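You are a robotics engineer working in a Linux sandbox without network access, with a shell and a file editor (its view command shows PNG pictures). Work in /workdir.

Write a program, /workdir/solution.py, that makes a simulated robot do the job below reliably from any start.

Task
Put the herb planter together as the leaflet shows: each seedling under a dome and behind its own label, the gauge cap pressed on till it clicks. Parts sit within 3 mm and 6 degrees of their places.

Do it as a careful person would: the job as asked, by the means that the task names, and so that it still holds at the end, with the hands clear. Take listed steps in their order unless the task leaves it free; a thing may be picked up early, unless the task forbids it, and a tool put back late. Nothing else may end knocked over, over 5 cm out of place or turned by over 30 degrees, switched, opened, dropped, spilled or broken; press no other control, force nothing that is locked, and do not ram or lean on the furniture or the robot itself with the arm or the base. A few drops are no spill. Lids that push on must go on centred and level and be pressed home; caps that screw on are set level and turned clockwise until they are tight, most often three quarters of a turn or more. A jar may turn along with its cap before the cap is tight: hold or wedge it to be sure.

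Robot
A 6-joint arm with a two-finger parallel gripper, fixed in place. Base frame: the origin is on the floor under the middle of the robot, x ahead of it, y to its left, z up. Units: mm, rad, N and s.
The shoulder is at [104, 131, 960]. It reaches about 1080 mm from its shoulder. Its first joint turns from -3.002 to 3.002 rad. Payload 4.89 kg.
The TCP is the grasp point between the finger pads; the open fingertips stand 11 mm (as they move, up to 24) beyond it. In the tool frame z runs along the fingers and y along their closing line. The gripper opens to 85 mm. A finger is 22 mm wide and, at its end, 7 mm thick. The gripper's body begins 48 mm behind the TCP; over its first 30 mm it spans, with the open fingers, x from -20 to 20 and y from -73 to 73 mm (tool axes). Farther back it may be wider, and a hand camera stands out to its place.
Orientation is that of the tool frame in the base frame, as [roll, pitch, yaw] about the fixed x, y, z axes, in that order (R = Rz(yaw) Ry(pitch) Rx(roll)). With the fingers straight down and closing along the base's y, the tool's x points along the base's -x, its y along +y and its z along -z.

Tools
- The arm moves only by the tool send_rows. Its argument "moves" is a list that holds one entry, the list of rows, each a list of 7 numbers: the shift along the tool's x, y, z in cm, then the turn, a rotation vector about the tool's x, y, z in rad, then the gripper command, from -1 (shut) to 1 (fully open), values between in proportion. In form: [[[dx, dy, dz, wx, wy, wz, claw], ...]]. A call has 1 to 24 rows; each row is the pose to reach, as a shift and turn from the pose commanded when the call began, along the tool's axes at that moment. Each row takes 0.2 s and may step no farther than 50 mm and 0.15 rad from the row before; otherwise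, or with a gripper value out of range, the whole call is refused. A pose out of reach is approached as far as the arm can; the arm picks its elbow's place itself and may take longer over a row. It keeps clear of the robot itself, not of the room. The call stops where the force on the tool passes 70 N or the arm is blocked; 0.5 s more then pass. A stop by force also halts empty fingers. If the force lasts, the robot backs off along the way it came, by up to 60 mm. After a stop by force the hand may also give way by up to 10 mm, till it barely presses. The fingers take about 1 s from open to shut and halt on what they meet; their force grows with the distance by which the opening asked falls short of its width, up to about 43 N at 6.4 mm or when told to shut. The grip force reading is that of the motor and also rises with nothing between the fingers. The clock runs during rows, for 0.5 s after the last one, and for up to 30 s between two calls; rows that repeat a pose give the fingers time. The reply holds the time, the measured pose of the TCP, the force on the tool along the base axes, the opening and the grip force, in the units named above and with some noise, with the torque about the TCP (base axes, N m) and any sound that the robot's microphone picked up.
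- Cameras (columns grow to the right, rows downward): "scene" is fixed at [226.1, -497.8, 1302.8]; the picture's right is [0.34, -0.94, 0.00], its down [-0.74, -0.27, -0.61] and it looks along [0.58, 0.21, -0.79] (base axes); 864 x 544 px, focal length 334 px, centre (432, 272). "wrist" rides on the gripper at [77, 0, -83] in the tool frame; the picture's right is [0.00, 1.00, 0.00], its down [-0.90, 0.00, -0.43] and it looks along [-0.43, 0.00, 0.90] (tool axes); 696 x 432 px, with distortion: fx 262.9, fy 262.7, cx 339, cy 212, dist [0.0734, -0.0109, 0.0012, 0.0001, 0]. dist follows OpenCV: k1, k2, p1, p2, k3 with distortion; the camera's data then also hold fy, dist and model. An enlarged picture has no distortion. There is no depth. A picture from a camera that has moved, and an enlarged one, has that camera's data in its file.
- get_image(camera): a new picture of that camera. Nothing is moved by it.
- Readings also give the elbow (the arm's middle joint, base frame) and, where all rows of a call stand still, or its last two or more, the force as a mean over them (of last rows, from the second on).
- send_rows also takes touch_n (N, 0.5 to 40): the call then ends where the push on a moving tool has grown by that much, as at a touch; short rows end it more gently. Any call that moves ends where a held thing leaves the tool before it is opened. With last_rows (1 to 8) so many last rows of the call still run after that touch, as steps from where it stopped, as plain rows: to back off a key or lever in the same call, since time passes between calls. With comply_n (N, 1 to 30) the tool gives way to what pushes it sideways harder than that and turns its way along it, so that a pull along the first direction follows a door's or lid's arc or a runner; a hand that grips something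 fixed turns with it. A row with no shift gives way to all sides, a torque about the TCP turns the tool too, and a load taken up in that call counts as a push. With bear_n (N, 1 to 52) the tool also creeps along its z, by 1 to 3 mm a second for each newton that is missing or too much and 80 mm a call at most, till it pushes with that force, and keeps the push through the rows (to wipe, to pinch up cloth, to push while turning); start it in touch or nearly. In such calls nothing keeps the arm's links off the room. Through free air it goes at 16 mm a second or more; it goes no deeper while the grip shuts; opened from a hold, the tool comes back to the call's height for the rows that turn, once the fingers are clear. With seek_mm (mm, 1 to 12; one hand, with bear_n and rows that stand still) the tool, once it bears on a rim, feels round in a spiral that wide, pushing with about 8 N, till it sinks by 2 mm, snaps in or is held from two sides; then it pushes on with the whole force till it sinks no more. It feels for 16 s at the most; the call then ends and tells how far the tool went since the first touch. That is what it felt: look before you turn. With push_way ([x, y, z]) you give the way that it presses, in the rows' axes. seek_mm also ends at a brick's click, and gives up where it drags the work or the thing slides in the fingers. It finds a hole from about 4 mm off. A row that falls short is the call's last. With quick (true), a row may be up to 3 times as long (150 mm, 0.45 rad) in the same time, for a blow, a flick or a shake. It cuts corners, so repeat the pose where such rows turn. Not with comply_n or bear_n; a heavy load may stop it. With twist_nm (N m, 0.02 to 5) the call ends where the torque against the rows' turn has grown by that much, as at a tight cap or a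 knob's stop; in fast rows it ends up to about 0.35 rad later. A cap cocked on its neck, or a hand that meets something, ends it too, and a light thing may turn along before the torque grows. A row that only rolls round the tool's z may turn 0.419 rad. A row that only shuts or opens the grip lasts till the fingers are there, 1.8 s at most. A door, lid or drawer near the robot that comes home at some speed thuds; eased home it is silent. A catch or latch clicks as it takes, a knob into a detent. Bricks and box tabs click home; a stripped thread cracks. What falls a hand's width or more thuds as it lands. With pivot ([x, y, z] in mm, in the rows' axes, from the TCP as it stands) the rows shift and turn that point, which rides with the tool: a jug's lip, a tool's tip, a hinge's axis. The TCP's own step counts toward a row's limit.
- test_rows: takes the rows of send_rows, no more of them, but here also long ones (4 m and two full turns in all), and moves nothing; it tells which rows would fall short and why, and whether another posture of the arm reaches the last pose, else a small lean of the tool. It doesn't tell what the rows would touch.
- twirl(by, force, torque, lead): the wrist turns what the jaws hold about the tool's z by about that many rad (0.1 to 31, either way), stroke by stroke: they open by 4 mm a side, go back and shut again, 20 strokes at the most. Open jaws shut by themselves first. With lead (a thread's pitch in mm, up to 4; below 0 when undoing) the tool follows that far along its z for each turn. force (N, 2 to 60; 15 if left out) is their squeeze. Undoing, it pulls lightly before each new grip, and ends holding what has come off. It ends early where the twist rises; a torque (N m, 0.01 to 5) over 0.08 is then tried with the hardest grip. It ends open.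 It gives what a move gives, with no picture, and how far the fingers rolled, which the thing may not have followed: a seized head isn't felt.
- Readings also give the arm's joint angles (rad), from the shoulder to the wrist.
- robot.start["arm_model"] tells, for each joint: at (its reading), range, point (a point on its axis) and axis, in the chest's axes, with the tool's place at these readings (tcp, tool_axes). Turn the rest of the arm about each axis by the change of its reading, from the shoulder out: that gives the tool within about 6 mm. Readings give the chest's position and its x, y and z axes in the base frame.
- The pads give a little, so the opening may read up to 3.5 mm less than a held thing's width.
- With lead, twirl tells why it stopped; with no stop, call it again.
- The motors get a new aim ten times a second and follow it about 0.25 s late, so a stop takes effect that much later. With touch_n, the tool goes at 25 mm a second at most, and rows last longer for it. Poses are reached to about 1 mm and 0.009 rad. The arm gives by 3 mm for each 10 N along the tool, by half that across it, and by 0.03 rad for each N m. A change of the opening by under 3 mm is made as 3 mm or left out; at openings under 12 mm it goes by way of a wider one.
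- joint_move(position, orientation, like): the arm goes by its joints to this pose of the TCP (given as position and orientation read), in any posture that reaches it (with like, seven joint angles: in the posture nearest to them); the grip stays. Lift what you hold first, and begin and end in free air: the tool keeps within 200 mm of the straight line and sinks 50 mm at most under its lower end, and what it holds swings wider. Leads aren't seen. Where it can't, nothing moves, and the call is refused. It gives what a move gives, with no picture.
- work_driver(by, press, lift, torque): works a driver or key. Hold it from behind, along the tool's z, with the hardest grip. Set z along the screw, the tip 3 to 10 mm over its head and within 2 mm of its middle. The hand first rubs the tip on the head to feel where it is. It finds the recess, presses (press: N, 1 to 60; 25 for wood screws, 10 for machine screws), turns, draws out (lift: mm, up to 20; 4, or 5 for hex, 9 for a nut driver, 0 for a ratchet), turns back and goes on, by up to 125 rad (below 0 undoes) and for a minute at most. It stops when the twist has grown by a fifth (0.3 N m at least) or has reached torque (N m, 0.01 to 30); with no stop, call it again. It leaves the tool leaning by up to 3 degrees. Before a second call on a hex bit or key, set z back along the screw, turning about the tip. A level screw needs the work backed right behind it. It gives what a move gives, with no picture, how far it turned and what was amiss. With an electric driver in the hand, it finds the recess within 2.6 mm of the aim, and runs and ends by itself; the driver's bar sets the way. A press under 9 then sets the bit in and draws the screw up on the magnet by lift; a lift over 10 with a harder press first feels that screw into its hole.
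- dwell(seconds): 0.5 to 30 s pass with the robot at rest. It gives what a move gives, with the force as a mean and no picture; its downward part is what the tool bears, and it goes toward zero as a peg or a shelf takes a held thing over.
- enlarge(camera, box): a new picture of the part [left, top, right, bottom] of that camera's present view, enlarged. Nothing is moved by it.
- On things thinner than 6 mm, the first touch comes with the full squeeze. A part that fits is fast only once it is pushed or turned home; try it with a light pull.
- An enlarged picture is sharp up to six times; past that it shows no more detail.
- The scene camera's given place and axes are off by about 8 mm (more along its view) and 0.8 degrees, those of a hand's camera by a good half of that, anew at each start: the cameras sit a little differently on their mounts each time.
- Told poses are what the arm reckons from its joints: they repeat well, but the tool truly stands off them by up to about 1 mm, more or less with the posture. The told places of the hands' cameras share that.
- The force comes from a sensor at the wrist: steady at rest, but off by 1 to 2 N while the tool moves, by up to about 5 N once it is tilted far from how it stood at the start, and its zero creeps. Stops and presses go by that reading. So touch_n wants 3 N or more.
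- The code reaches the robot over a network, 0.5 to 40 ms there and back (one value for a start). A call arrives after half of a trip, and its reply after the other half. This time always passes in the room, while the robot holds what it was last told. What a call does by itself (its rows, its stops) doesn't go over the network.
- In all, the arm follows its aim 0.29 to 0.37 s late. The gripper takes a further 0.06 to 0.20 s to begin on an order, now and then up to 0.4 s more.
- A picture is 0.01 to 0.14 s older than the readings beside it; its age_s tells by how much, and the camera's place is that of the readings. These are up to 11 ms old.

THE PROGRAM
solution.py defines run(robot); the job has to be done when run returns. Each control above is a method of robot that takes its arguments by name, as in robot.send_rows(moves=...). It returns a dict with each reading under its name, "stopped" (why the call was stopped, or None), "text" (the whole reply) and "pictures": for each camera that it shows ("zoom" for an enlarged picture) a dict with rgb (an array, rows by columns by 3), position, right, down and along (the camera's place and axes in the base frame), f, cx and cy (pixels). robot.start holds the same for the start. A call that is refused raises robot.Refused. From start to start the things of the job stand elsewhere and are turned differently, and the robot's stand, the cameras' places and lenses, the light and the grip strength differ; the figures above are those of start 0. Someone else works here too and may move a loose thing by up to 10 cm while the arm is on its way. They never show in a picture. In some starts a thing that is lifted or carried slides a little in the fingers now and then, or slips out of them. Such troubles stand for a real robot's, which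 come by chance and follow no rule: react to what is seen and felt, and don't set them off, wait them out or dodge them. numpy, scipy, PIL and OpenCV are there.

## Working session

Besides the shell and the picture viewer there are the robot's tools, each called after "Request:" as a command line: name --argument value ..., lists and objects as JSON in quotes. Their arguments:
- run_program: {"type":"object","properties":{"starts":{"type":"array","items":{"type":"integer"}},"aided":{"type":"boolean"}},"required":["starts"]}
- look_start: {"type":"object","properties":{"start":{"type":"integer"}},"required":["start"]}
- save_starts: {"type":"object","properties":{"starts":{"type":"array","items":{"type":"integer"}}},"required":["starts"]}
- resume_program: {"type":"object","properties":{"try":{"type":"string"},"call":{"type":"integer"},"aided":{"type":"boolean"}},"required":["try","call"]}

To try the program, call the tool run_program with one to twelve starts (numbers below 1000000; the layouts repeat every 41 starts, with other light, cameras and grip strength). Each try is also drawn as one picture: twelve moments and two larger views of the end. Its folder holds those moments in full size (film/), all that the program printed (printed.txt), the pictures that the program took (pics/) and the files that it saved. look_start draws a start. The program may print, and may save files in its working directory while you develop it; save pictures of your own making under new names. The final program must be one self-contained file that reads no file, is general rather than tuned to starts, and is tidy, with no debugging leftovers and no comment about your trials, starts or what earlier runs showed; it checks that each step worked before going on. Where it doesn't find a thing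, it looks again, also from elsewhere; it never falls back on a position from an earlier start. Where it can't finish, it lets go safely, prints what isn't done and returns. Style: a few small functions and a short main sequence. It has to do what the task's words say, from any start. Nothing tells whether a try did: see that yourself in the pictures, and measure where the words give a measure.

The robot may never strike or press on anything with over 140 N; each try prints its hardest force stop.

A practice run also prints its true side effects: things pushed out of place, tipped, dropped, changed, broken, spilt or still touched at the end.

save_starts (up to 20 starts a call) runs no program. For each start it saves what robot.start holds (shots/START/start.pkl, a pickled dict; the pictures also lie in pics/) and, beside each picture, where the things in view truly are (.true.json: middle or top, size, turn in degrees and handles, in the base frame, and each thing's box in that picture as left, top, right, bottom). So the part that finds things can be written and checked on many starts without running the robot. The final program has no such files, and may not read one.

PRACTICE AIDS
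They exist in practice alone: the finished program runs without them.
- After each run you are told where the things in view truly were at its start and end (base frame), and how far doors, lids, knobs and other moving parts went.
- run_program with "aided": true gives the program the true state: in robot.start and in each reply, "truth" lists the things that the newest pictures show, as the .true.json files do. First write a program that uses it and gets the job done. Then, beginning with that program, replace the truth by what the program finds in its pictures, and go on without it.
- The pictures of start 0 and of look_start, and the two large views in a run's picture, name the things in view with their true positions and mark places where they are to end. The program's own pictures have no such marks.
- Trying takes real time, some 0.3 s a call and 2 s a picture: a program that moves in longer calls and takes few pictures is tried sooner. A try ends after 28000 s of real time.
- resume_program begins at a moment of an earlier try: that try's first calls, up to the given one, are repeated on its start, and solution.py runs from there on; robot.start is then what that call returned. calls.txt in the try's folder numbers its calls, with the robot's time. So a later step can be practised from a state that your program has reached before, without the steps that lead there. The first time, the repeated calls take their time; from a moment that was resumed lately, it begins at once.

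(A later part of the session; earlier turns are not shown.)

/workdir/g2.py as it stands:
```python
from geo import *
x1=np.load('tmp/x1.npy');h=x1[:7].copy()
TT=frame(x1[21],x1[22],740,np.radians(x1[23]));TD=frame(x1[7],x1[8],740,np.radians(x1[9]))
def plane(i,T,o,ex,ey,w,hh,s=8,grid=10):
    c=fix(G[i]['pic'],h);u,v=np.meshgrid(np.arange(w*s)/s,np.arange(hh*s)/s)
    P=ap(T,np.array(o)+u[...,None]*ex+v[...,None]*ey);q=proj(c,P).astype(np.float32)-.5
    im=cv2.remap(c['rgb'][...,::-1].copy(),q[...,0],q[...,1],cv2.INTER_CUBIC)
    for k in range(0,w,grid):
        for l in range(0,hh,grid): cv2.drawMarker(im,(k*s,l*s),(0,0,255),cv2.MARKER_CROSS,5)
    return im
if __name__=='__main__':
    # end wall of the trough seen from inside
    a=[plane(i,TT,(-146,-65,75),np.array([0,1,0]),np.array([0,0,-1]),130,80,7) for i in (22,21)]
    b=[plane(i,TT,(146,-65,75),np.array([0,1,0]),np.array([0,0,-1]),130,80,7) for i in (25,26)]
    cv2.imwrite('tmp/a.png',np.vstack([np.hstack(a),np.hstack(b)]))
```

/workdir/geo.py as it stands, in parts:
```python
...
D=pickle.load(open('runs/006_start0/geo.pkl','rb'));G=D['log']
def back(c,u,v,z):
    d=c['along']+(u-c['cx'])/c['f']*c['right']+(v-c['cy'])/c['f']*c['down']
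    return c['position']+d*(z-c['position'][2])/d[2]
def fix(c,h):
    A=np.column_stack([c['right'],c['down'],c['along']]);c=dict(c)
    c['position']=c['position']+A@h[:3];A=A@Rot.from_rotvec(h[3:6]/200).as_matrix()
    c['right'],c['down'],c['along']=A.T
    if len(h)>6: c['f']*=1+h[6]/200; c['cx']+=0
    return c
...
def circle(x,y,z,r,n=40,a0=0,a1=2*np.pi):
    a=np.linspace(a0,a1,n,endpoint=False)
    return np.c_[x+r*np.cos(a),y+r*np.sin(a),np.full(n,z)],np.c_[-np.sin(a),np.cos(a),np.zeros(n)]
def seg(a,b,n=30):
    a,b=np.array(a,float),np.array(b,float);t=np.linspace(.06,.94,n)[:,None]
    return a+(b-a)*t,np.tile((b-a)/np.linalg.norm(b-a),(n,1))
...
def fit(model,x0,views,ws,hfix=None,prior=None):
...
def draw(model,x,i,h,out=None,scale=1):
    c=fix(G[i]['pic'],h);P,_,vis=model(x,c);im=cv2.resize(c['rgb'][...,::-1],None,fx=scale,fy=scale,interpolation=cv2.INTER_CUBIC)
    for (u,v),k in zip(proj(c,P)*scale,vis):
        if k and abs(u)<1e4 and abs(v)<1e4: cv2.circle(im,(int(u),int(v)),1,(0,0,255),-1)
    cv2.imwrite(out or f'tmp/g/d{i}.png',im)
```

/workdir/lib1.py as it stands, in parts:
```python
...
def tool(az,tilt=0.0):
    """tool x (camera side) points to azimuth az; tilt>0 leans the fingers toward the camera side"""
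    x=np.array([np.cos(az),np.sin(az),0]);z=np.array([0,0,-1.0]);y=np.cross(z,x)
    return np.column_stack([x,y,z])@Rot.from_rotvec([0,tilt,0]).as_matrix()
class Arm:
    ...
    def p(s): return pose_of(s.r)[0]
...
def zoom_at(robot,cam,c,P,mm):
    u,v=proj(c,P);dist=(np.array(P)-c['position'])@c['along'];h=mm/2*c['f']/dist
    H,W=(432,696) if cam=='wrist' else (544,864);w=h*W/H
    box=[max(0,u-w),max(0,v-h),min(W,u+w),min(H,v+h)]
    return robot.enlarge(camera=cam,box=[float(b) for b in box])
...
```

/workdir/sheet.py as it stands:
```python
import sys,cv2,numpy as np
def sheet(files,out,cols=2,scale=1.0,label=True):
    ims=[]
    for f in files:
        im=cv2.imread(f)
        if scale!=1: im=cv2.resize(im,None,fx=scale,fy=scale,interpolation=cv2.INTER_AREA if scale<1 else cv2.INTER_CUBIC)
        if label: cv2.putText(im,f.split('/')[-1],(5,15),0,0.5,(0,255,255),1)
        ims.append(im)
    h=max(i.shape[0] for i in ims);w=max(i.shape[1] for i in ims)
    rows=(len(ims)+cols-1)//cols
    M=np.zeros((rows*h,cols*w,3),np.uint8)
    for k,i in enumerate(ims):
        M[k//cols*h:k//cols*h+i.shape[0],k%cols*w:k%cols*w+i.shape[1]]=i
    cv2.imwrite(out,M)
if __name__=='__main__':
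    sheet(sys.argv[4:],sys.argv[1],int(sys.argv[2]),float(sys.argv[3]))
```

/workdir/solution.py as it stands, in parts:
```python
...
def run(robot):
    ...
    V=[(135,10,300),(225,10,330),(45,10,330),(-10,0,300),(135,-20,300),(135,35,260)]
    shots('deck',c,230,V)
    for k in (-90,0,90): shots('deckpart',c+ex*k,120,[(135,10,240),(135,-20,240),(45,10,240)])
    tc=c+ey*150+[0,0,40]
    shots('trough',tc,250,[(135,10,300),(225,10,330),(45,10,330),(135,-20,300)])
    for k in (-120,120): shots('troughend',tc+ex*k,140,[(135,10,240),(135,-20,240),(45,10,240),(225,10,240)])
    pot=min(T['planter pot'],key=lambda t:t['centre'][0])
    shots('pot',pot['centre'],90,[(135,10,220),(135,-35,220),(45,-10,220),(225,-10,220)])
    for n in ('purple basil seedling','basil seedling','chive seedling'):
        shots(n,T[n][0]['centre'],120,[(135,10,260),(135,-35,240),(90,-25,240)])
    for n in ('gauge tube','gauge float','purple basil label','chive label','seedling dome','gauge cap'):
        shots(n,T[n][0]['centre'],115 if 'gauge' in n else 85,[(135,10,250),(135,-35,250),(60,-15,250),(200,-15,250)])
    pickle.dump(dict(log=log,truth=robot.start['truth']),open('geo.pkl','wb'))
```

View /workdir/tmp/b.png

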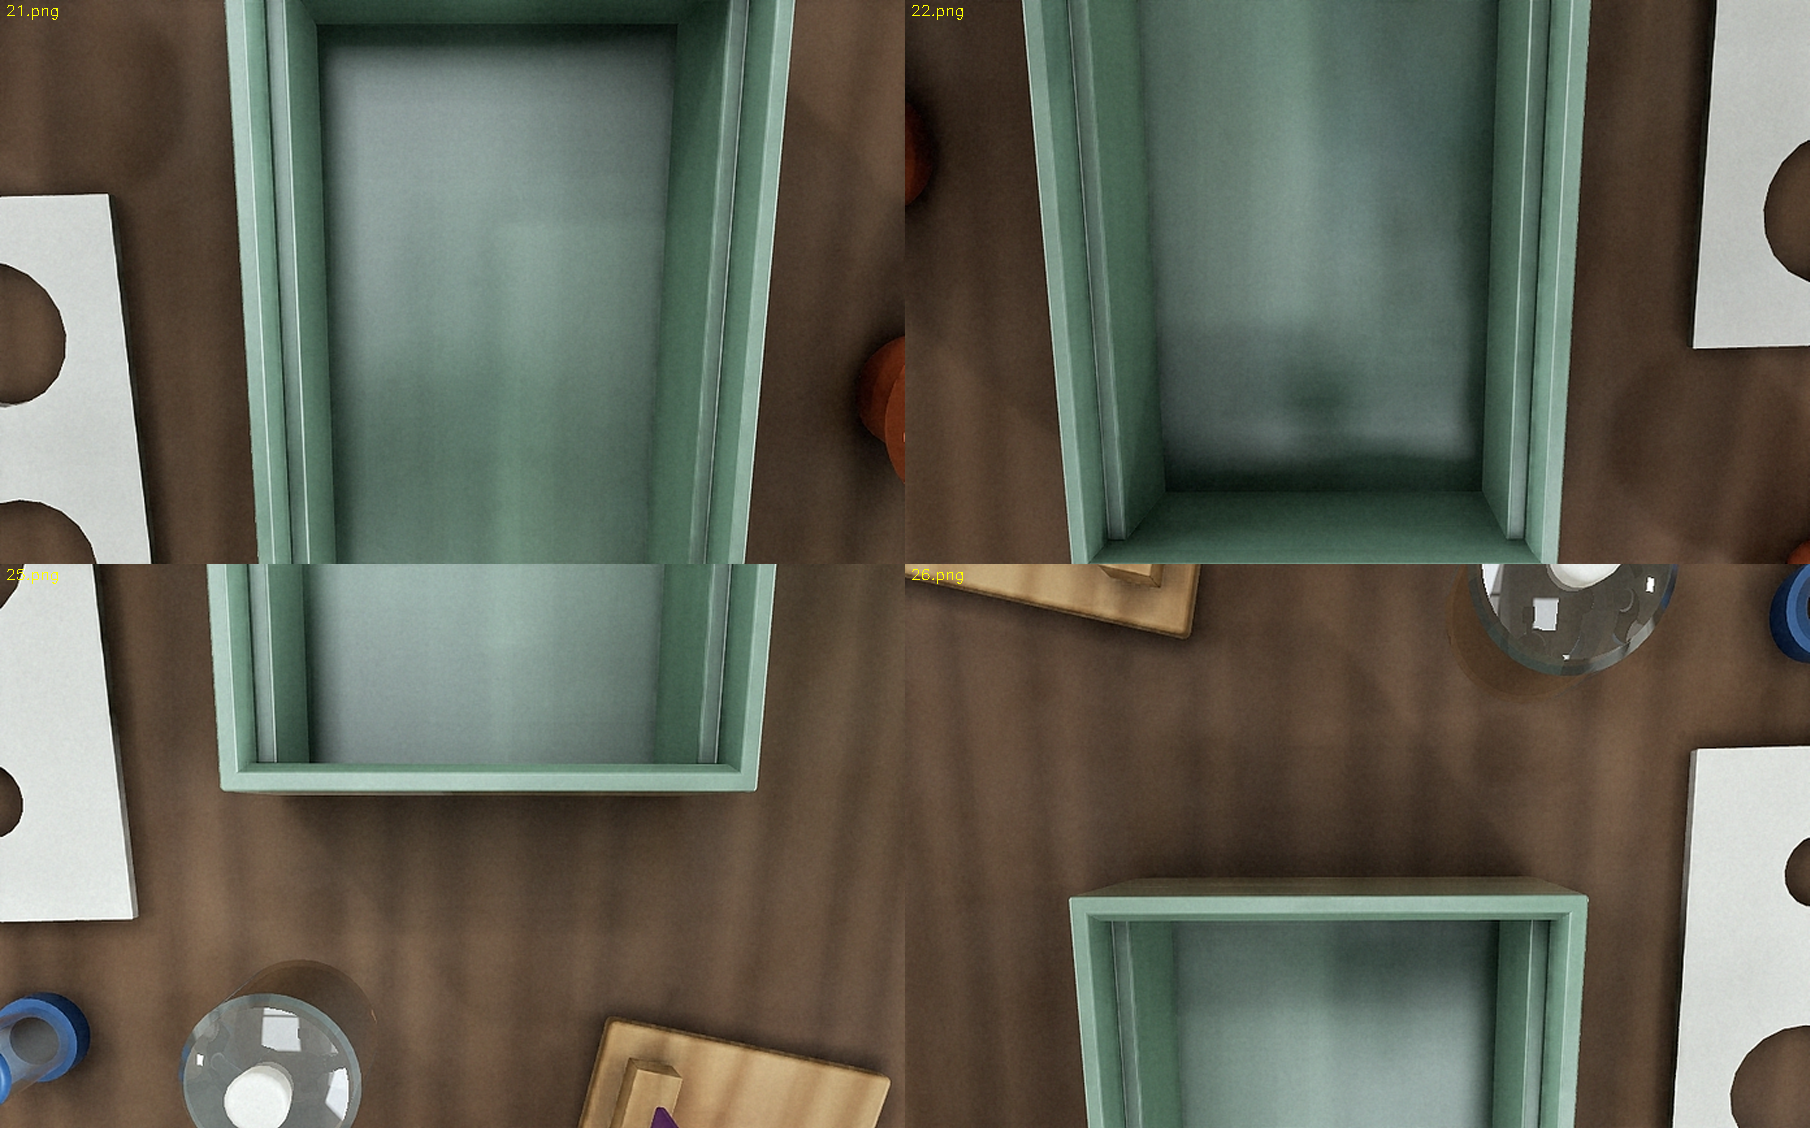

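```bash
cd /workdir; cat > g3.py <<'E'
from g2 import *
T={}
for t in D['truth']: T.setdefault(t['name'],[]).append(t)
def side(i,c,w,z0,z1,s=7):
    cam=fix(G[i]['pic'],h);d=np.array(c,float)-cam['position'];ex=np.array([d[1],-d[0],0]);ex/=np.linalg.norm(ex)
    im=plane(i,np.eye(4),np.array([c[0],c[1],740+z1])-ex*w/2,ex,np.array([0,0,-1]),w,z1-z0,s)
    for z in range(z0,z1,10): cv2.putText(im,str(z),(0,(z1-z)*s),0,0.45,(0,255,255),1)
    return im
if __name__=='__main__':
    L=[(28,[605,-47,0],80),(32,T['purple basil seedling'][0]['centre'],60),(38,T['chive seedling'][0]['centre'],60),(41,T['gauge tube'][0]['centre'],40)]
    L2=[(45,T['gauge float'][0]['centre'],40),(57,T['seedling dome'][0]['centre'],80),(61,T['gauge cap'][0]['centre'],60),(49,T['purple basil label'][0]['centre'],60)]
    cv2.imwrite('tmp/a.png',np.hstack([side(i,c,w,-20,120,8) for i,c,w in L]))
    cv2.imwrite('tmp/b.png',np.hstack([side(i,c,w,-20,120,8) for i,c,w in L2]))
E
python3 g3.py
```

```text
(no output)
```

View /workdir/tmp/a.png

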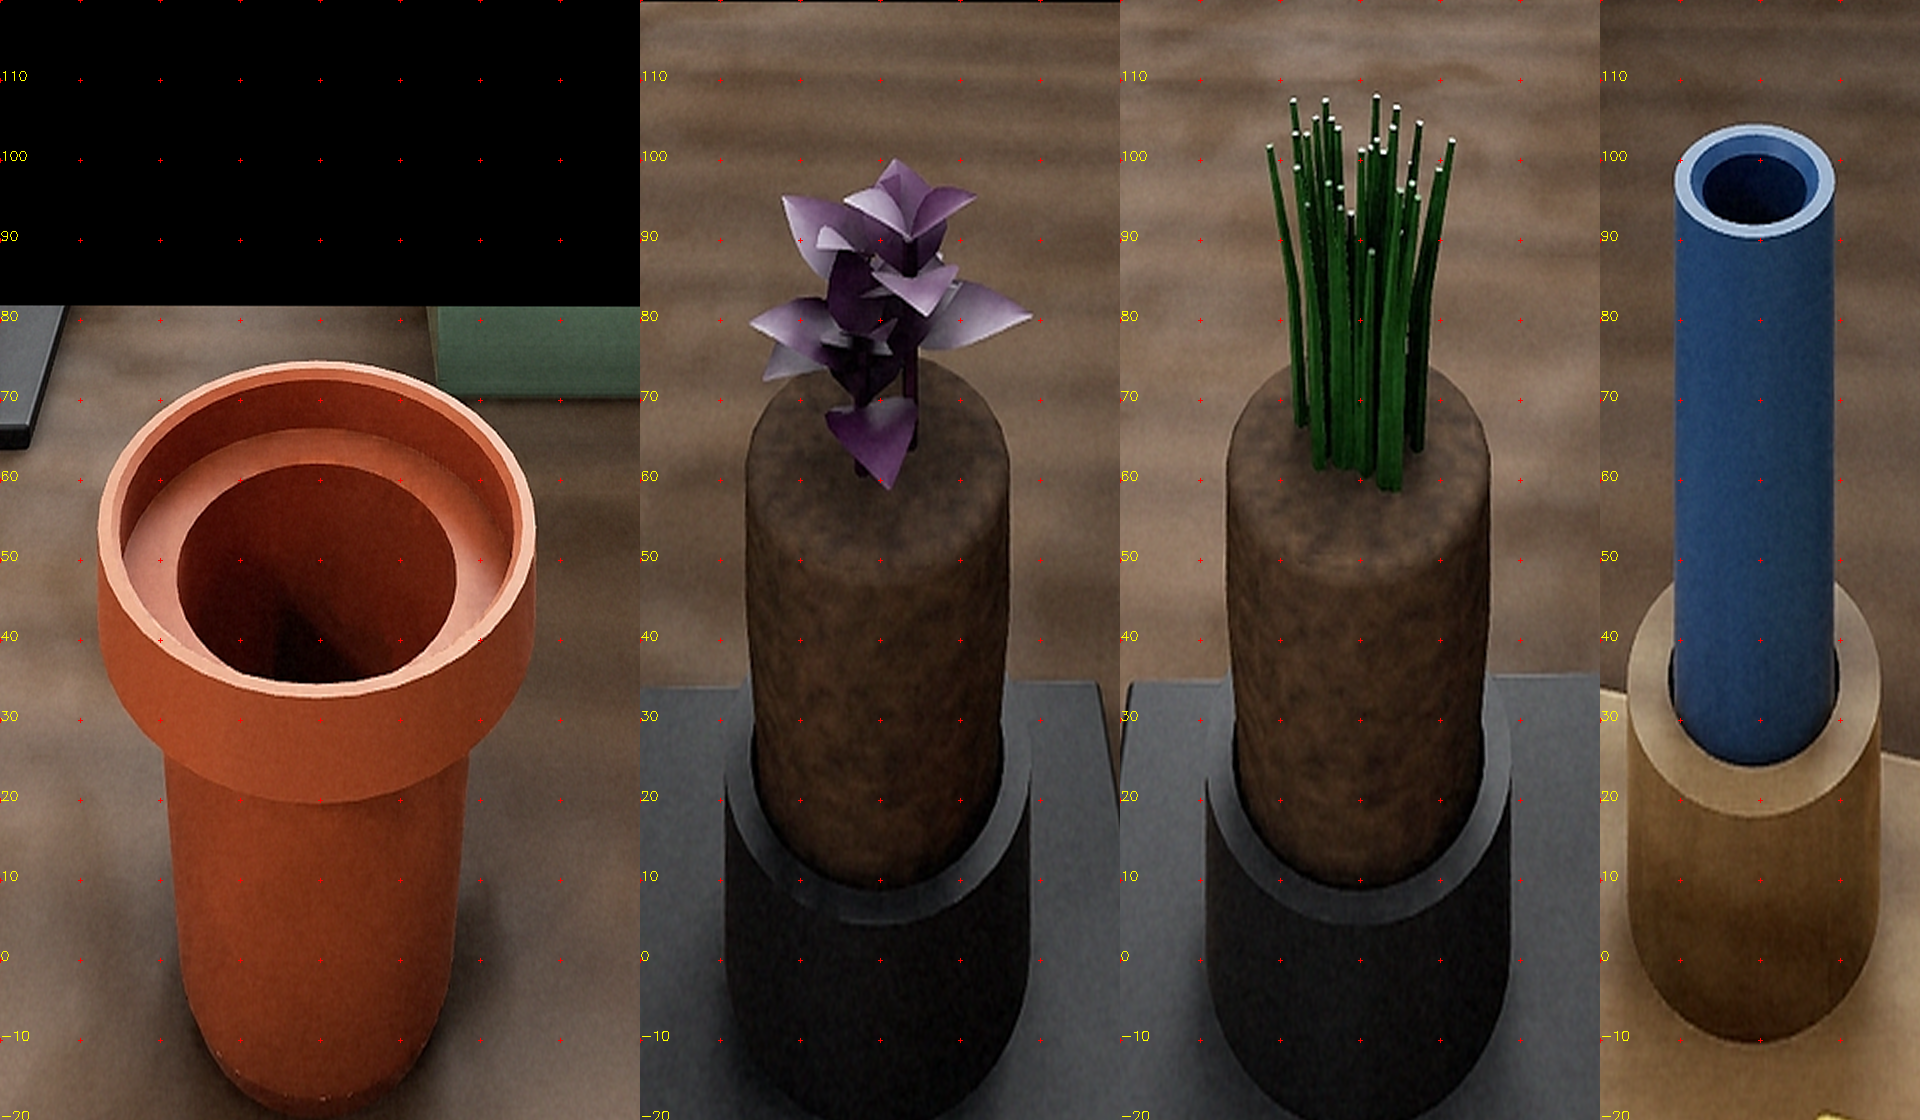

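View /workdir/tmp/b.png

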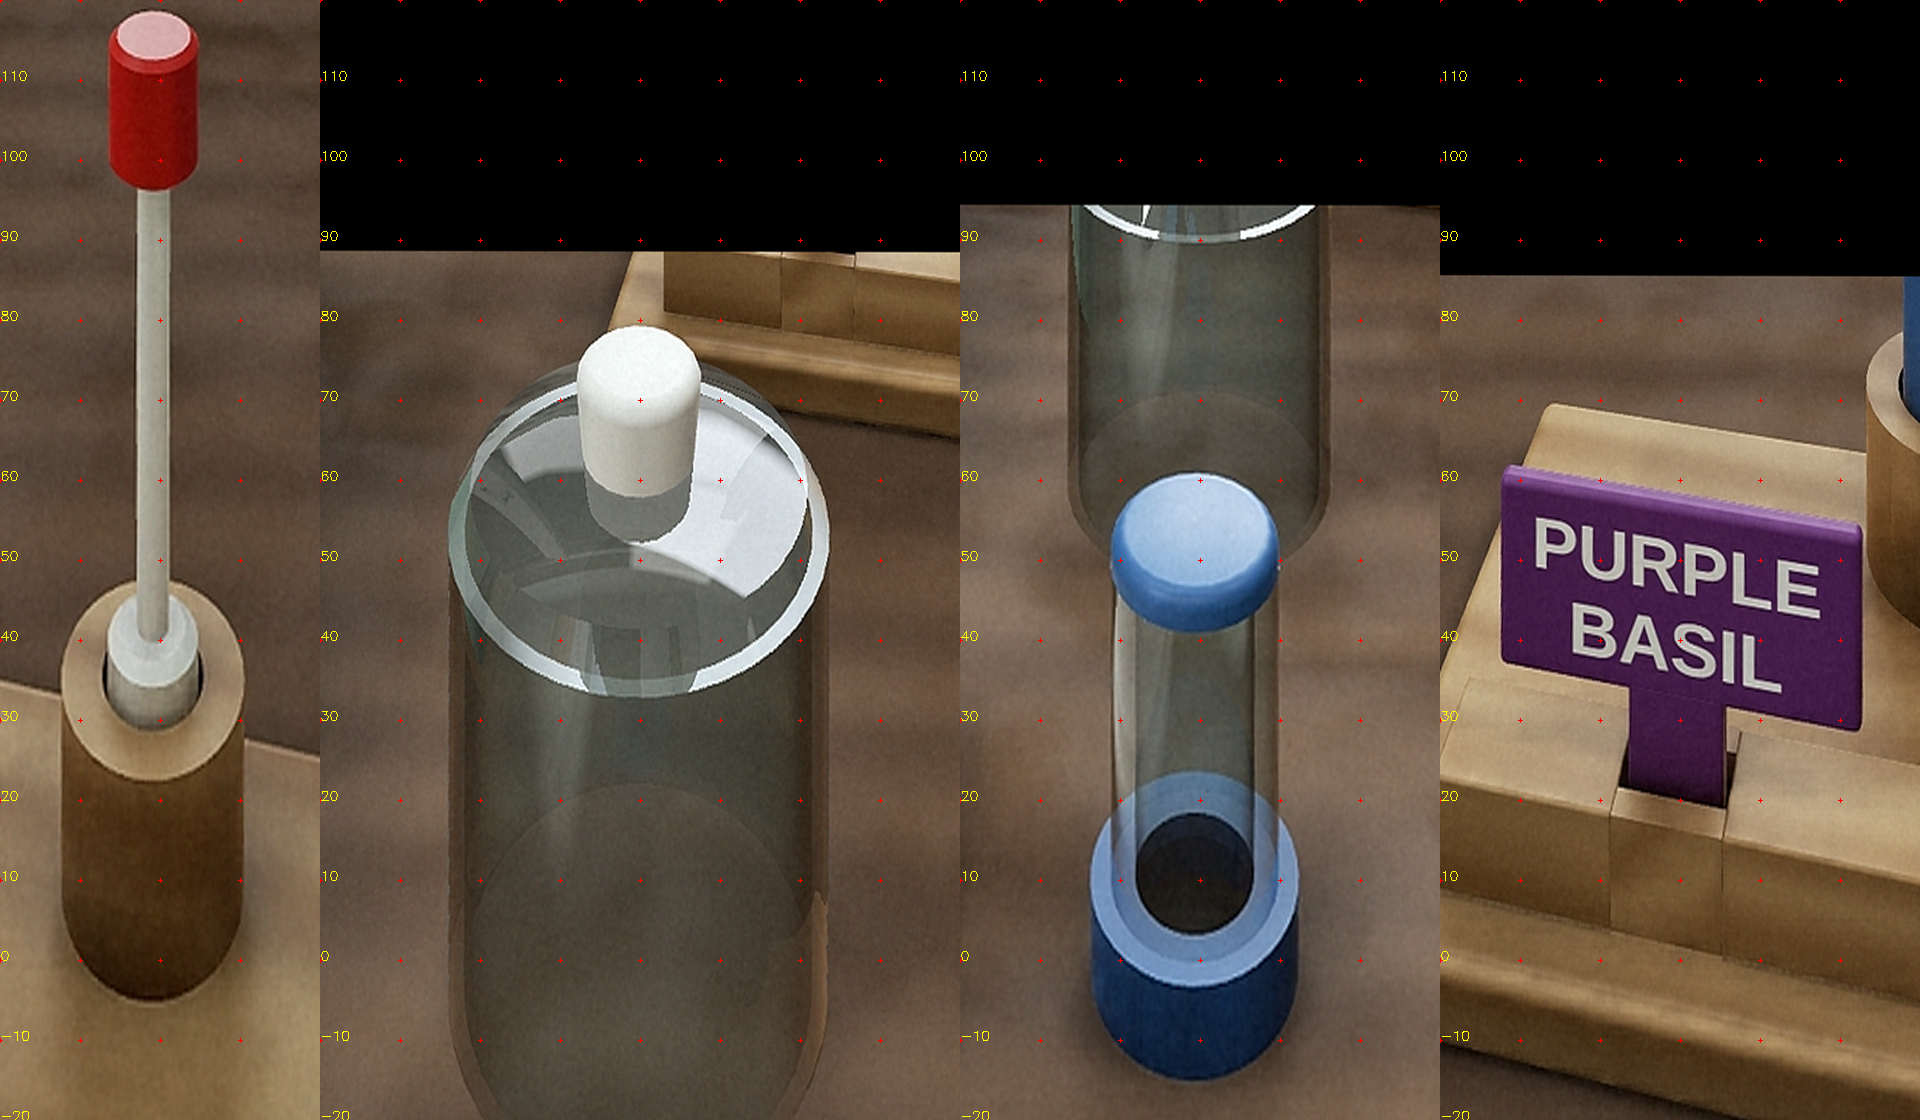

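```bash
cd /workdir; cat > g4.py <<'E'
from g3 import *
def inside(S,P):
    r=np.hypot(P[...,0],P[...,1]);z=P[...,2];m=np.zeros(r.shape,bool)
    for z0,r0,z1,r1,ri in S: m|=(z>z0+.3)&(z<z1-.3)&(r<r0+(r1-r0)*(z-z0)/(z1-z0)-.3)&(r>ri+.3 if ri else True)
    return m
def round_model(build):
    def model(x,c):
        S,rings,sides=build(*x[2:]);eye=c['position']-[x[0],x[1],Z0]
        E=[circle(0,0,z,r,48) for z,r in rings]
        for z0,r0,z1,r1 in sides:
            k=(r1-r0)/(z1-z0);re=r0+k*(eye[2]-z0);d=np.hypot(*eye[:2]);a=np.arctan2(eye[1],eye[0]);b=np.arccos(np.clip(re/d,-1,1))
            for s in(-1,1):
                u=np.array([np.cos(a+s*b),np.sin(a+s*b),0]);E.append(seg(u*r0+[0,0,z0],u*r1+[0,0,z1],20))
        P,t=[np.concatenate(k) for k in zip(*E)]
        d=eye-P;d/=np.linalg.norm(d,axis=1)[:,None]
        vis=~inside(S,P[:,None]+d[:,None]*np.geomspace(.5,120,40)[:,None]).any(1)
        return P+[x[0],x[1],Z0],t,vis
    return model
def go(name,build,x0,views,z0):
    global Z0;Z0=z0
    m=round_model(build);x0=np.array(x0,float);x=fit(m,x0,views,[6,4,3,2],hfix=h,prior=lambda x:(x-x0)*.3);print(name,x)
    for i in views: draw(m,x,i,h)
go('pot',lambda H,R,Ri,zb,zf,rh,r0,r1:([(0,r0,zb,r1,0),(zb,R,zf,R,0),(zf,R,H,R,Ri-.7)],[(H,R),(H,Ri),(zb,R),(zf,rh),(0,r0-.5)],[(0,r0,zb,r1),(zb,R,H,R)]),[605,-47,58,27,25.4,46,50,17.3,17,20],[27,28,29,30],740)
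go('tube',lambda H,R,Ri,rb,zb:([(0,R,zb,R,0),(zb,R,H,R,Ri)],[(H,R),(H,Ri),(zb,rb)],[(30,R,H,R)]),[448.7,-567,88,10,8,6.6,86.5],[40,41,42,43],750)
go('float',lambda H,R,rt,zb,rs,z2:([(0,R,z2,R,0),(z2,rs,zb,rs,0),(zb,R,H,R,0)],[(H,rt),(zb,R)],[(zb,R,H-1,R),(z2+5,rs,zb,rs),(25,R,z2,R)]),[381.5,-611,106,5.5,4.5,90,2,30],[44,45,46,47],750)
go('dome',lambda H,R,Ri,rk,zk,zt:([(zk,rk,zt,rk,0)],[(H,R),(H,Ri),(zk,rk),(zt-1,rk-.4)],[(0,R,H,R),(zk,rk,zt-2,rk)]),[401,-404,56,23.5,21.5,7.5,63,75],[56,57,58,59],740)
go('cap',lambda zc,R,ri,r,zb,zt:([(0,R,zc,R,0),(zb,r,zt,r,0)],[(zc,R),(0,R),(zc,ri),(zb,r),(zt-1,r-.5)],[(0,R,zc,R),(zc,r,zt-2,r)]),[343.6,-347,12,13,7.5,10.3,49,54],[60,61,62,63],740)
go('seed',lambda H,r0,r1,zr,R:([(0,r0,H,r1,0),(0,R,zr,R,0)],[(H-1,r1-.3),(zr,R)],[(zr,r0+(r1-r0)*zr/H,H-2,r1),(0,R,zr,R)]),[852,37,60,14,16.5,20,19],[37,38,39],745)
E
python3 g4.py | grep -v '^[0-9]'; cd tmp/g;  python3 ../../sheet.py ../a.png 3 0.9 d29.png d42.png d46.png d58.png d62.png d39.png
cd ../..; python3 - <<'E'
from g2 import *
a=[plane(i,TD,(-145,-20,20),np.array([1,0,0]),np.array([0,-1,0]),230,35,8) for i in (0,6,9,7,10,8,11)]
cv2.imwrite('tmp/b.png',np.vstack(a))
E
```

```text
pot [605.19 -46.73  57.56  26.98  25.42  46.57  49.56  17.42  16.36  21.22]
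tube [ 449.76 -566.83   87.57   10.      8.03    6.51   86.08]
float [ 382.91 -610.69  104.56    5.65    5.62   90.7     2.06   30.  ]
dome [ 401.26 -403.89   55.61   23.65   21.59    7.51   64.58   73.29]
cap [ 344.76 -346.76   10.69   12.99    7.42   10.49   49.68   53.67]
seed [851.96  37.39  59.66  14.79  16.68  22.96  18.88]
```

View /workdir/tmp/a.png

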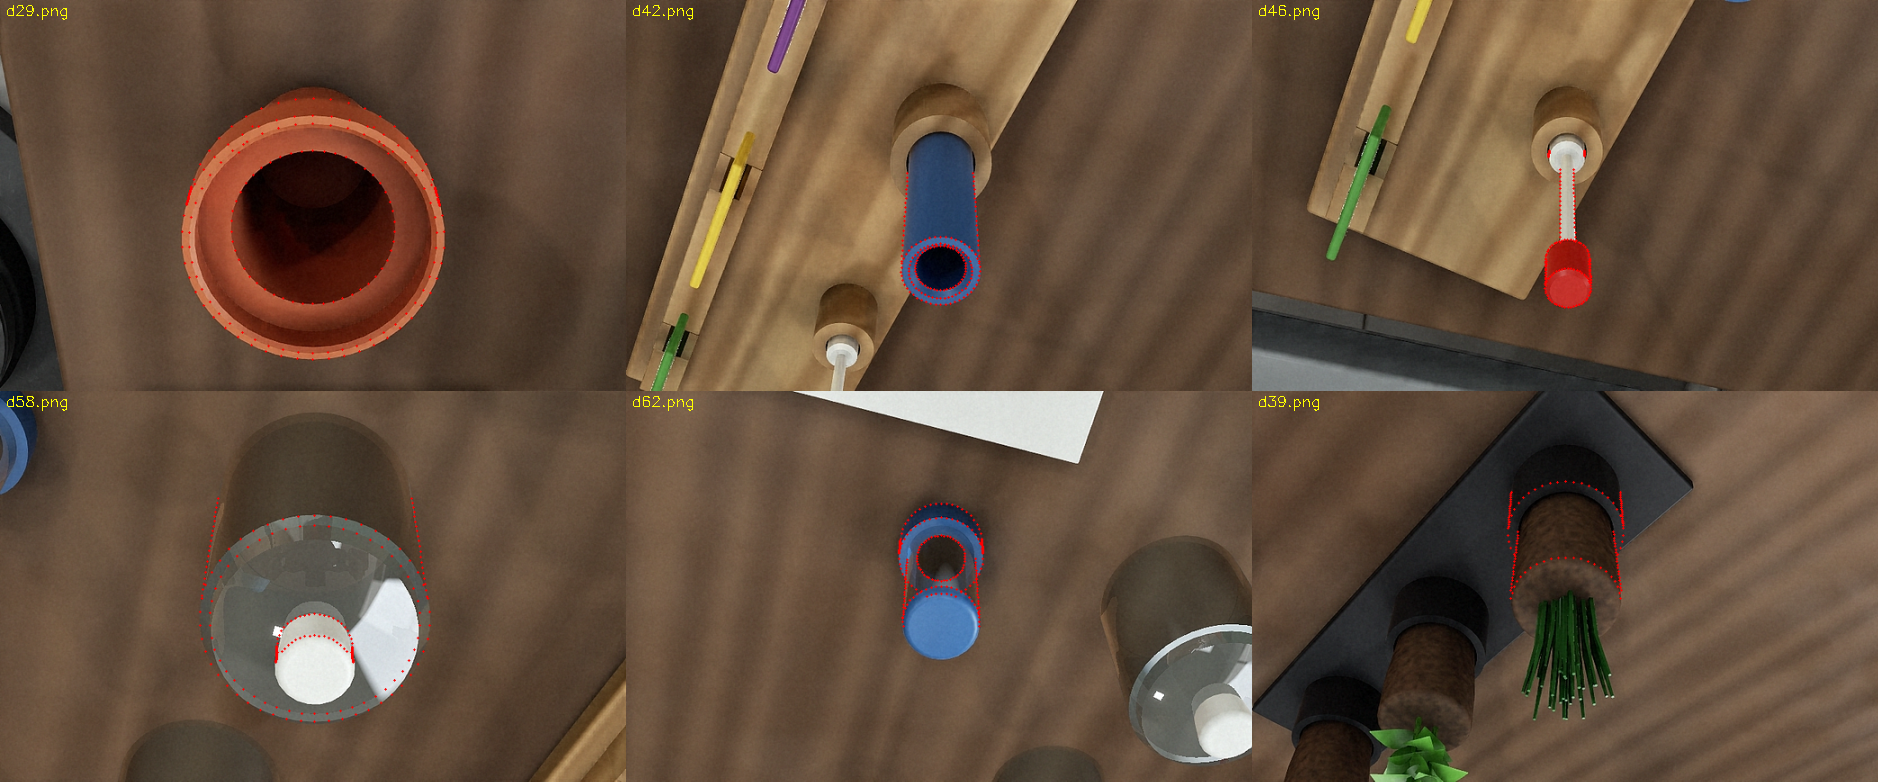

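View /workdir/tmp/b.png

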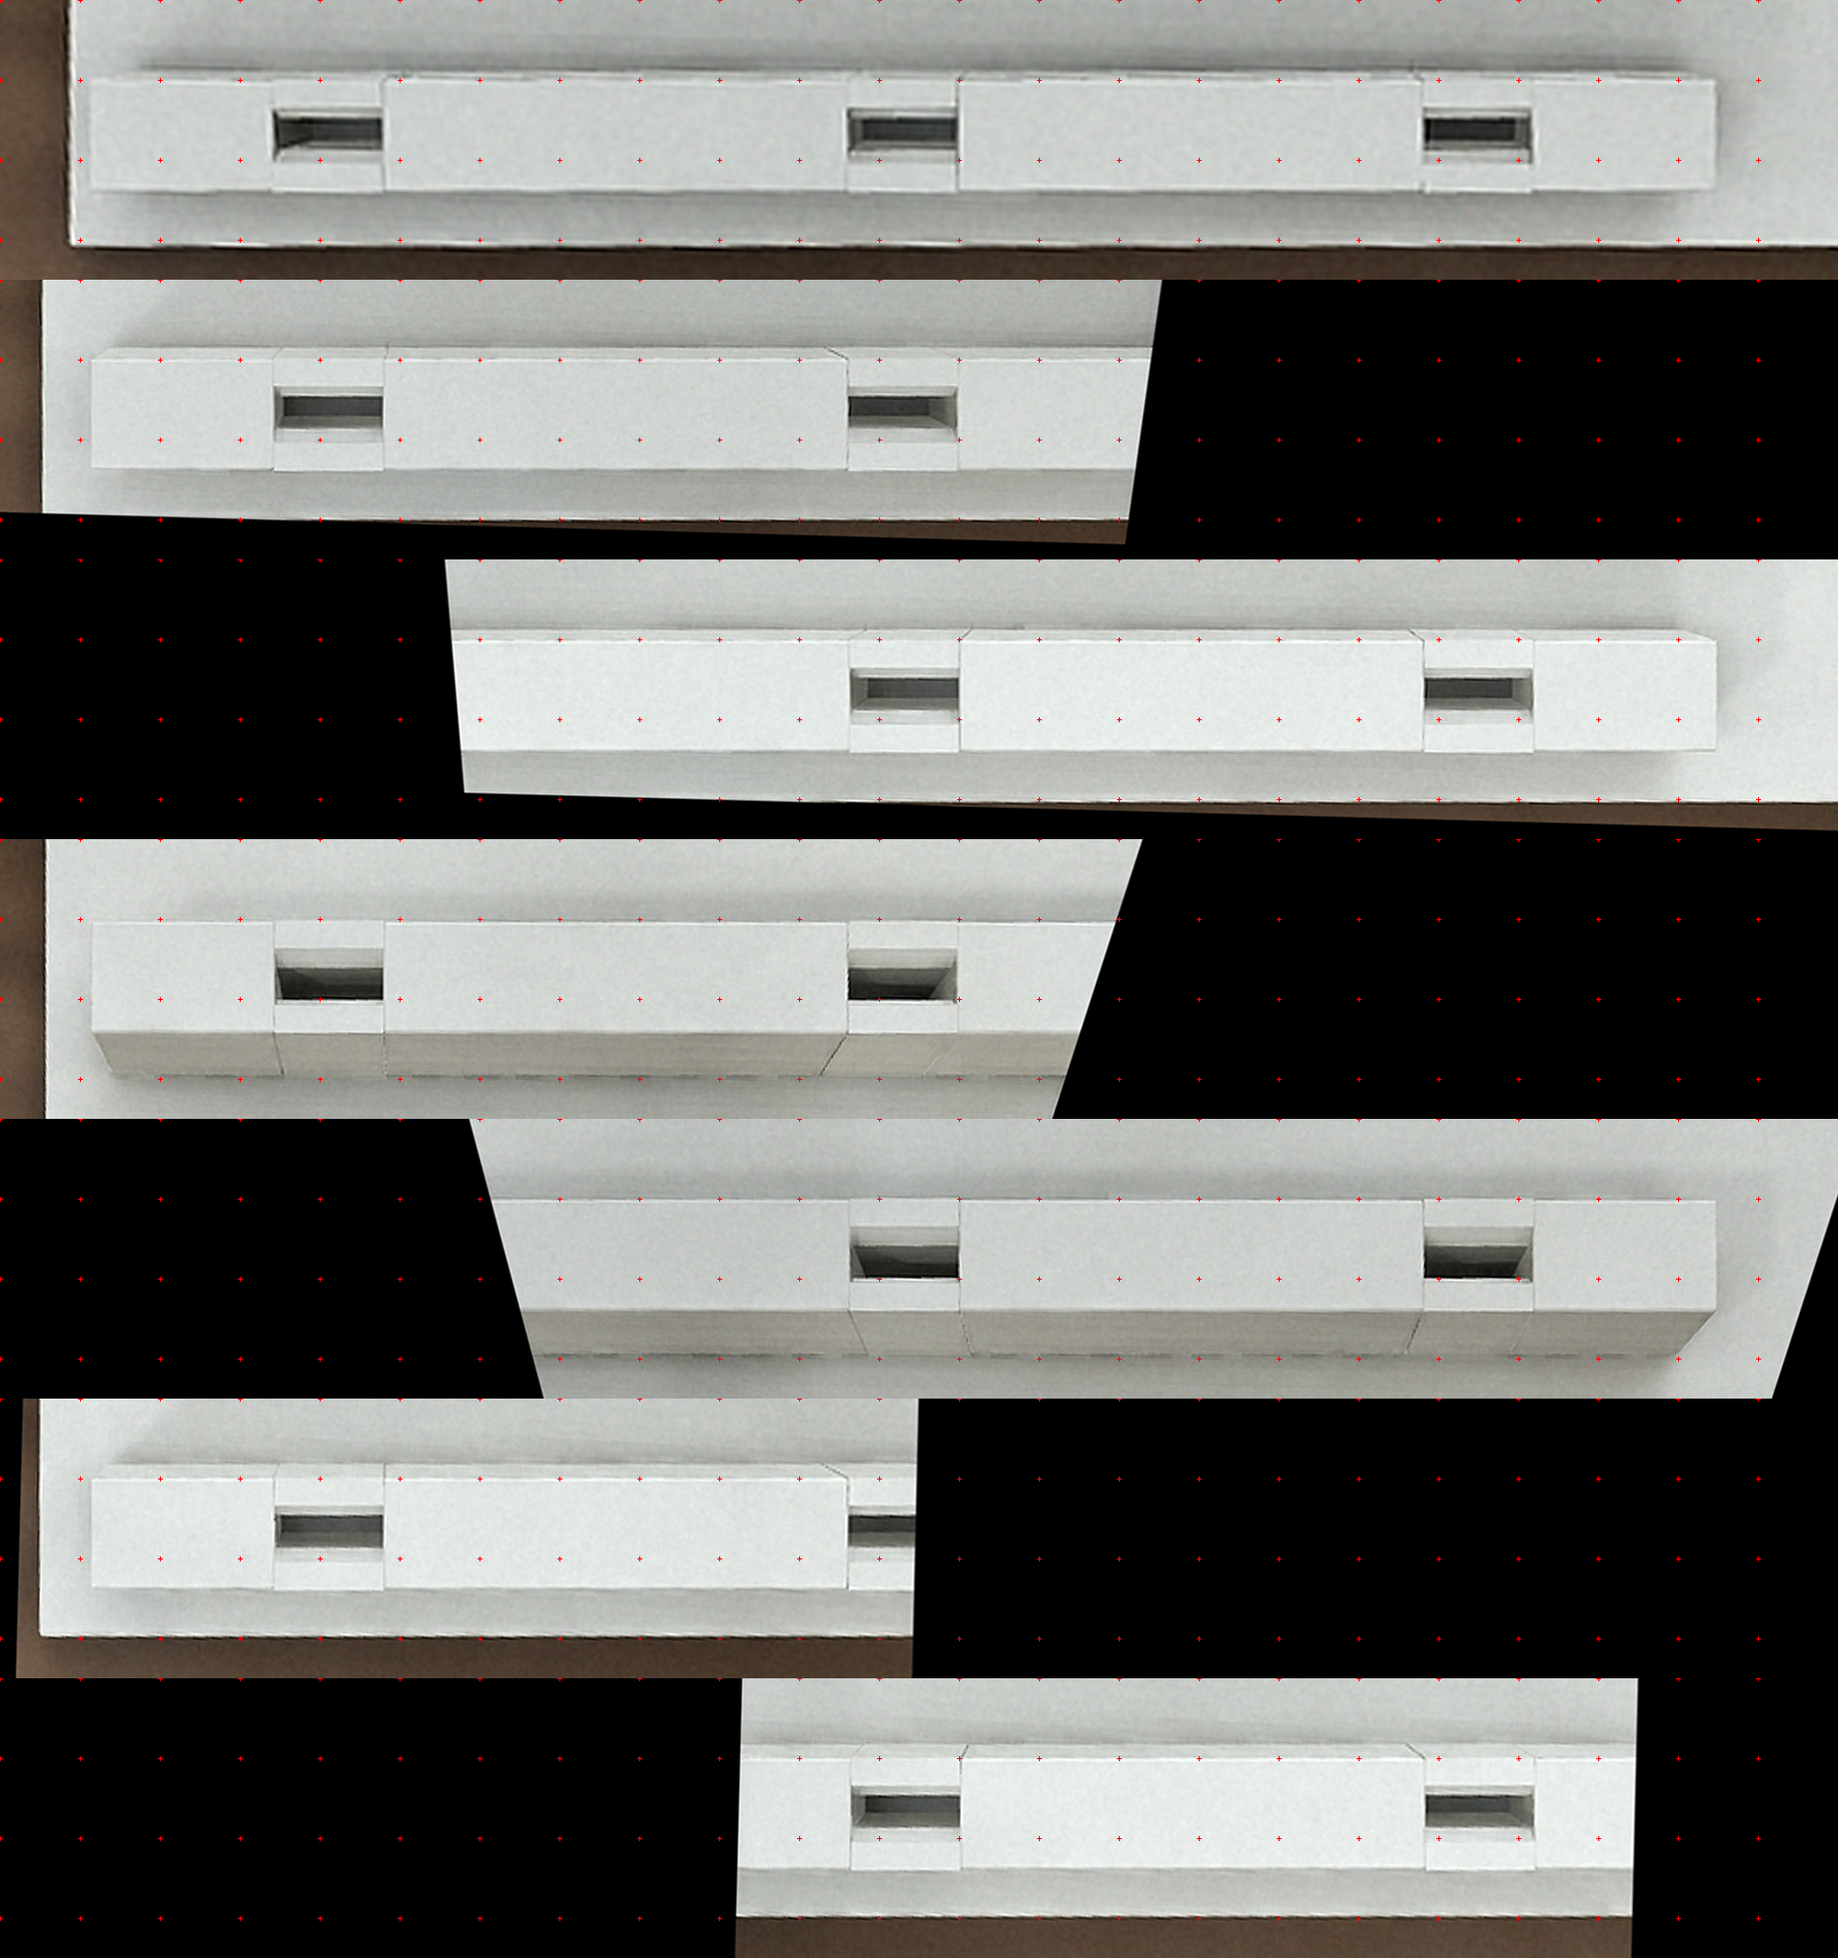

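```bash
cd /workdir; cat lib1.py > solution.py; cat >> solution.py <<'E'
def st(a,tag):
    r=a.r;print(tag,'p',a.p,'cmd',a.cp,'F',r['ft_force'],'T',r['torque'],'w',r['gripper_width'],r['finger_force'],r['stopped'],[l for l in r['text'].split('\n') if 'sound' in l or 'hear' in l])
def grip(a,w):
    a.go(a.cp,claw=max(-1,w/42.5-1),hold=0);st(a,'grip %.1f'%w)
def tip(w): return 11+57.15*(np.sqrt(1-((w/2-5.2)/57.15)**2)-0.758)*13/13.8
def run(robot):
    a=Arm(robot);sc=robot.start['pictures']['scene']
    def snap(P,mm=150):
        zoom_at(robot,'scene',sc,P,mm);r=robot.get_image(camera='wrist')
    def truth(n):
        print([ (t['centre'],t['yaw'],t['tilt']) for t in robot.get_image(camera='scene')['truth'] if t['name']==n])
    def travel(p,R):
        a.go([*a.cp[:2],max(a.cp[2],960)]);a.go([p[0],p[1],960],R);a.go(p,R)
    R=tool(np.radians(135))
    for w in (85,54,33,14,0):
        travel([580,80,800],R) if w==85 else None
        a.go([640,-130,800],R) if 0 else None
        break
    R=tool(np.radians(45))
    a.go([476,0,960]);travel([660,20,900],R)
    for w in (0,14,33,54,85):
        grip(a,w);a.go([660,20,740+tip(w)+4],tool(np.radians(45)));a.go(a.cp-[0,0,8],step=0.5,touch_n=3);st(a,'table %.1f'%(a.p[2]-740));a.go([660,20,790],R)
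        a.go(a.cp);st(a,'free')
    def F(o,yaw):
        return lambda x,y,z: np.array([o[0]+x*np.cos(yaw)-y*np.sin(yaw),o[1]+x*np.sin(yaw)+y*np.cos(yaw),740+z])
    dy=np.radians(-133.63);ty=np.radians(-134.99);Dk=F((453.16,-203.62),dy);Tr=F((597.4,-285.68),ty)
    grip(a,34);travel(Dk(-5,-37,8+tip(14)+20),tool(dy+np.pi));a.go(Dk(-5,-37,8+tip(14)));grip(a,0);a.go(a.cp+[0,0,30]);st(a,'lift');snap(a.p);truth('planter deck')
    travel(Tr(-5,-37,80+8+tip(14)),tool(ty+np.pi));st(a,'over');snap(a.p,250);truth('planter deck')
    a.go(a.cp-[0,0,40],step=2,touch_n=4);st(a,'down');snap(a.p);truth('planter deck')
    grip(a,18);a.go(a.cp+[0,0,80]);st(a,'up');snap(a.p);truth('planter deck')
E
```

```text
(no output)
```

Request:
run_program --starts '[0]' --aided true

```text
start 0: the program ran to its end; ended at 64 s after 57 calls; force stops 0; side effects: none; picture: runs/007_start0/film.png
truly, at the start (base frame, mm): planter deck middle [453.0, -204.0, 750.0], turned -134.0 degrees; planter pot middle [706.0, 83.0, 769.0], turned 31.0 degrees; basil seedling middle [802.0, -15.0, 791.0], turned -134.0 degrees; basil label middle [322.0, -583.0, 774.0], turned -147.0 degrees; seedling dome middle [401.0, -404.0, 777.0], turned -148.0 degrees; planter pot middle [605.0, -47.0, 769.0], turned -144.0 degrees; purple basil seedling middle [752.0, -67.0, 791.0], turned -134.0 degrees; purple basil label middle [448.0, -501.0, 774.0], turned -147.0 degrees; seedling dome middle [329.0, -460.0, 777.0], turned -133.0 degrees; planter pot middle [718.0, -345.0, 769.0], turned 99.0 degrees; chive seedling middle [852.0, 37.0, 794.0], turned -134.0 degrees; chive label middle [385.0, -542.0, 774.0], turned -147.0 degrees; seedling dome middle [240.0, -441.0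, 777.0], turned -131.0 degrees; gauge tube middle [449.0, -567.0, 794.0], turned -147.0 degrees; gauge float middle [382.0, -611.0, 803.0], turned -147.0 degrees; gauge cap middle [344.0, -347.0, 767.0], turned -137.0 degrees
truly, at the end (base frame, mm): planter deck middle [598.0, -286.0, 808.0], turned -135.0 degrees; basil label middle [322.0, -583.0, 774.0], turned -147.0 degrees; seedling dome middle [401.0, -404.0, 777.0], turned -148.0 degrees; planter pot middle [605.0, -47.0, 769.0], turned -144.0 degrees; purple basil seedling middle [752.0, -67.0, 791.0], turned -134.0 degrees; purple basil label middle [448.0, -501.0, 774.0], turned -147.0 degrees; seedling dome middle [329.0, -460.0, 777.0], turned -133.0 degrees; planter pot middle [718.0, -345.0, 769.0], turned 99.0 degrees; chive label middle [385.0, -542.0, 774.0], turned -147.0 degrees; seedling dome middle [240.0, -441.0, 777.0], turned -131.0 degrees; gauge tube middle [449.0, -567.0, 794.0], turned -147.0 degrees; gauge float middle [382.0, -611.0, 803.0], turned -147.0 degrees; gauge cap middle [344.0, -347.0, 767.0], turned -137.0 degrees; planter trough middle [597.0, -286.0, 775.0], turned -135.0 degrees; leaflet middle [809.0, -477.0, 873.0], turned -136.0 degrees; seedling holder middle [802.0, -15.0, 754.0], turned -134.0 degrees
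e []
STOP stopped in row 12: the force on the tool changed by as much as was asked; the commanded pose now lies on the row's line, as far along as the tool got [ 0.2  -0.1   4.24]
table 20.2 p [660.2  19.9 760.2] cmd [660.2  19.9 760.2] F [0.6, -0.5, 1.3] T [0.06, 0.09, 0.02] w 54.0 0.0 stopped in row 12: the force on the tool changed by as much as was asked; the commanded pose now lies on the row's line, as far along as the tool got []
free p [659.9  20.  790.5] cmd [660.  20. 790.] F [0.1, 0.0, 0.1] T [-0.01, -0.01, 0.0] w 54.0 0.0 None []
grip 85.0 p [659.9  20.  790.5] cmd [660.  20. 790.] F [0.3, 0.0, 0.0] T [0.0, 0.03, 0.0] w 84.9 0.1 None []
STOP stopped in row 10: the force on the tool changed by as much as was asked; the commanded pose now lies on the row's line, as far along as the tool got [-0.2   0.1   4.12]
table 11.1 p [659.8  20.1 751.1] cmd [659.8  20.1 751.1] F [0.0, 0.0, 1.2] T [0.02, 0.0, 0.0] w 84.9 0.2 stopped in row 10: the force on the tool changed by as much as was asked; the commanded pose now lies on the row's line, as far along as the tool got []
free p [659.7  19.9 790.4] cmd [660.  20. 790.] F [0.4, 0.0, 0.5] T [-0.02, 0.06, -0.02] w 84.9 0.1 None []
grip 34.0 p [659.7  19.9 790.4] cmd [660.  20. 790.] F [0.4, 0.2, 0.4] T [-0.04, 0.06, -0.02] w 34.8 0.1 None []
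grip 0.0 p [ 430.  -174.7  771.8] cmd [ 429.83 -174.47  772.  ] F [0.4, -0.3, 1.1] T [0.02, 0.06, 0.0] w 14.1 42.9 None []
lift p [ 429.9 -175.3  802.3] cmd [ 429.83 -174.47  802.  ] F [0.2, 0.9, -1.1] T [-0.1, 0.06, -0.02] w 14.1 42.5 None []
[([453.0, -205.0, 780.0], -134.0, 0)]
over p [ 575.5 -256.7  851.6] cmd [ 574.77 -255.99  852.  ] F [0.6, 0.0, -0.7] T [0.03, 0.11, -0.02] w 14.1 42.8 None []
[([598.0, -286.0, 830.0], -135.0, 0)]
STOP stopped in row 13: the force on the tool changed by as much as was asked; the commanded pose now lies on the row's line, as far along as the tool got [ 0.53 -0.31 17.9 ]
down p [ 575.3 -256.3  829.9] cmd [ 575.3 -256.3  829.9] F [0.2, 0.1, 0.7] T [0.06, 0.04, 0.01] w 14.1 42.6 stopped in row 13: the force on the tool changed by as much as was asked; the commanded pose now lies on the row's line, as far along as the tool got []
[([598.0, -286.0, 808.0], -135.0, 0)]
grip 18.0 p [ 575.3 -256.3  829.9] cmd [ 575.3 -256.3  829.9] F [0.3, 0.1, 1.0] T [0.0, 0.02, 0.03] w 18.3 0.0 None []
up p [ 575.6 -255.9  910.3] cmd [ 575.3 -256.3  909.9] F [-0.3, 0.4, 0.6] T [-0.05, -0.06, -0.01] w 18.3 0.1 None []
[([598.0, -286.0, 808.0], -135.0, 0)]
```

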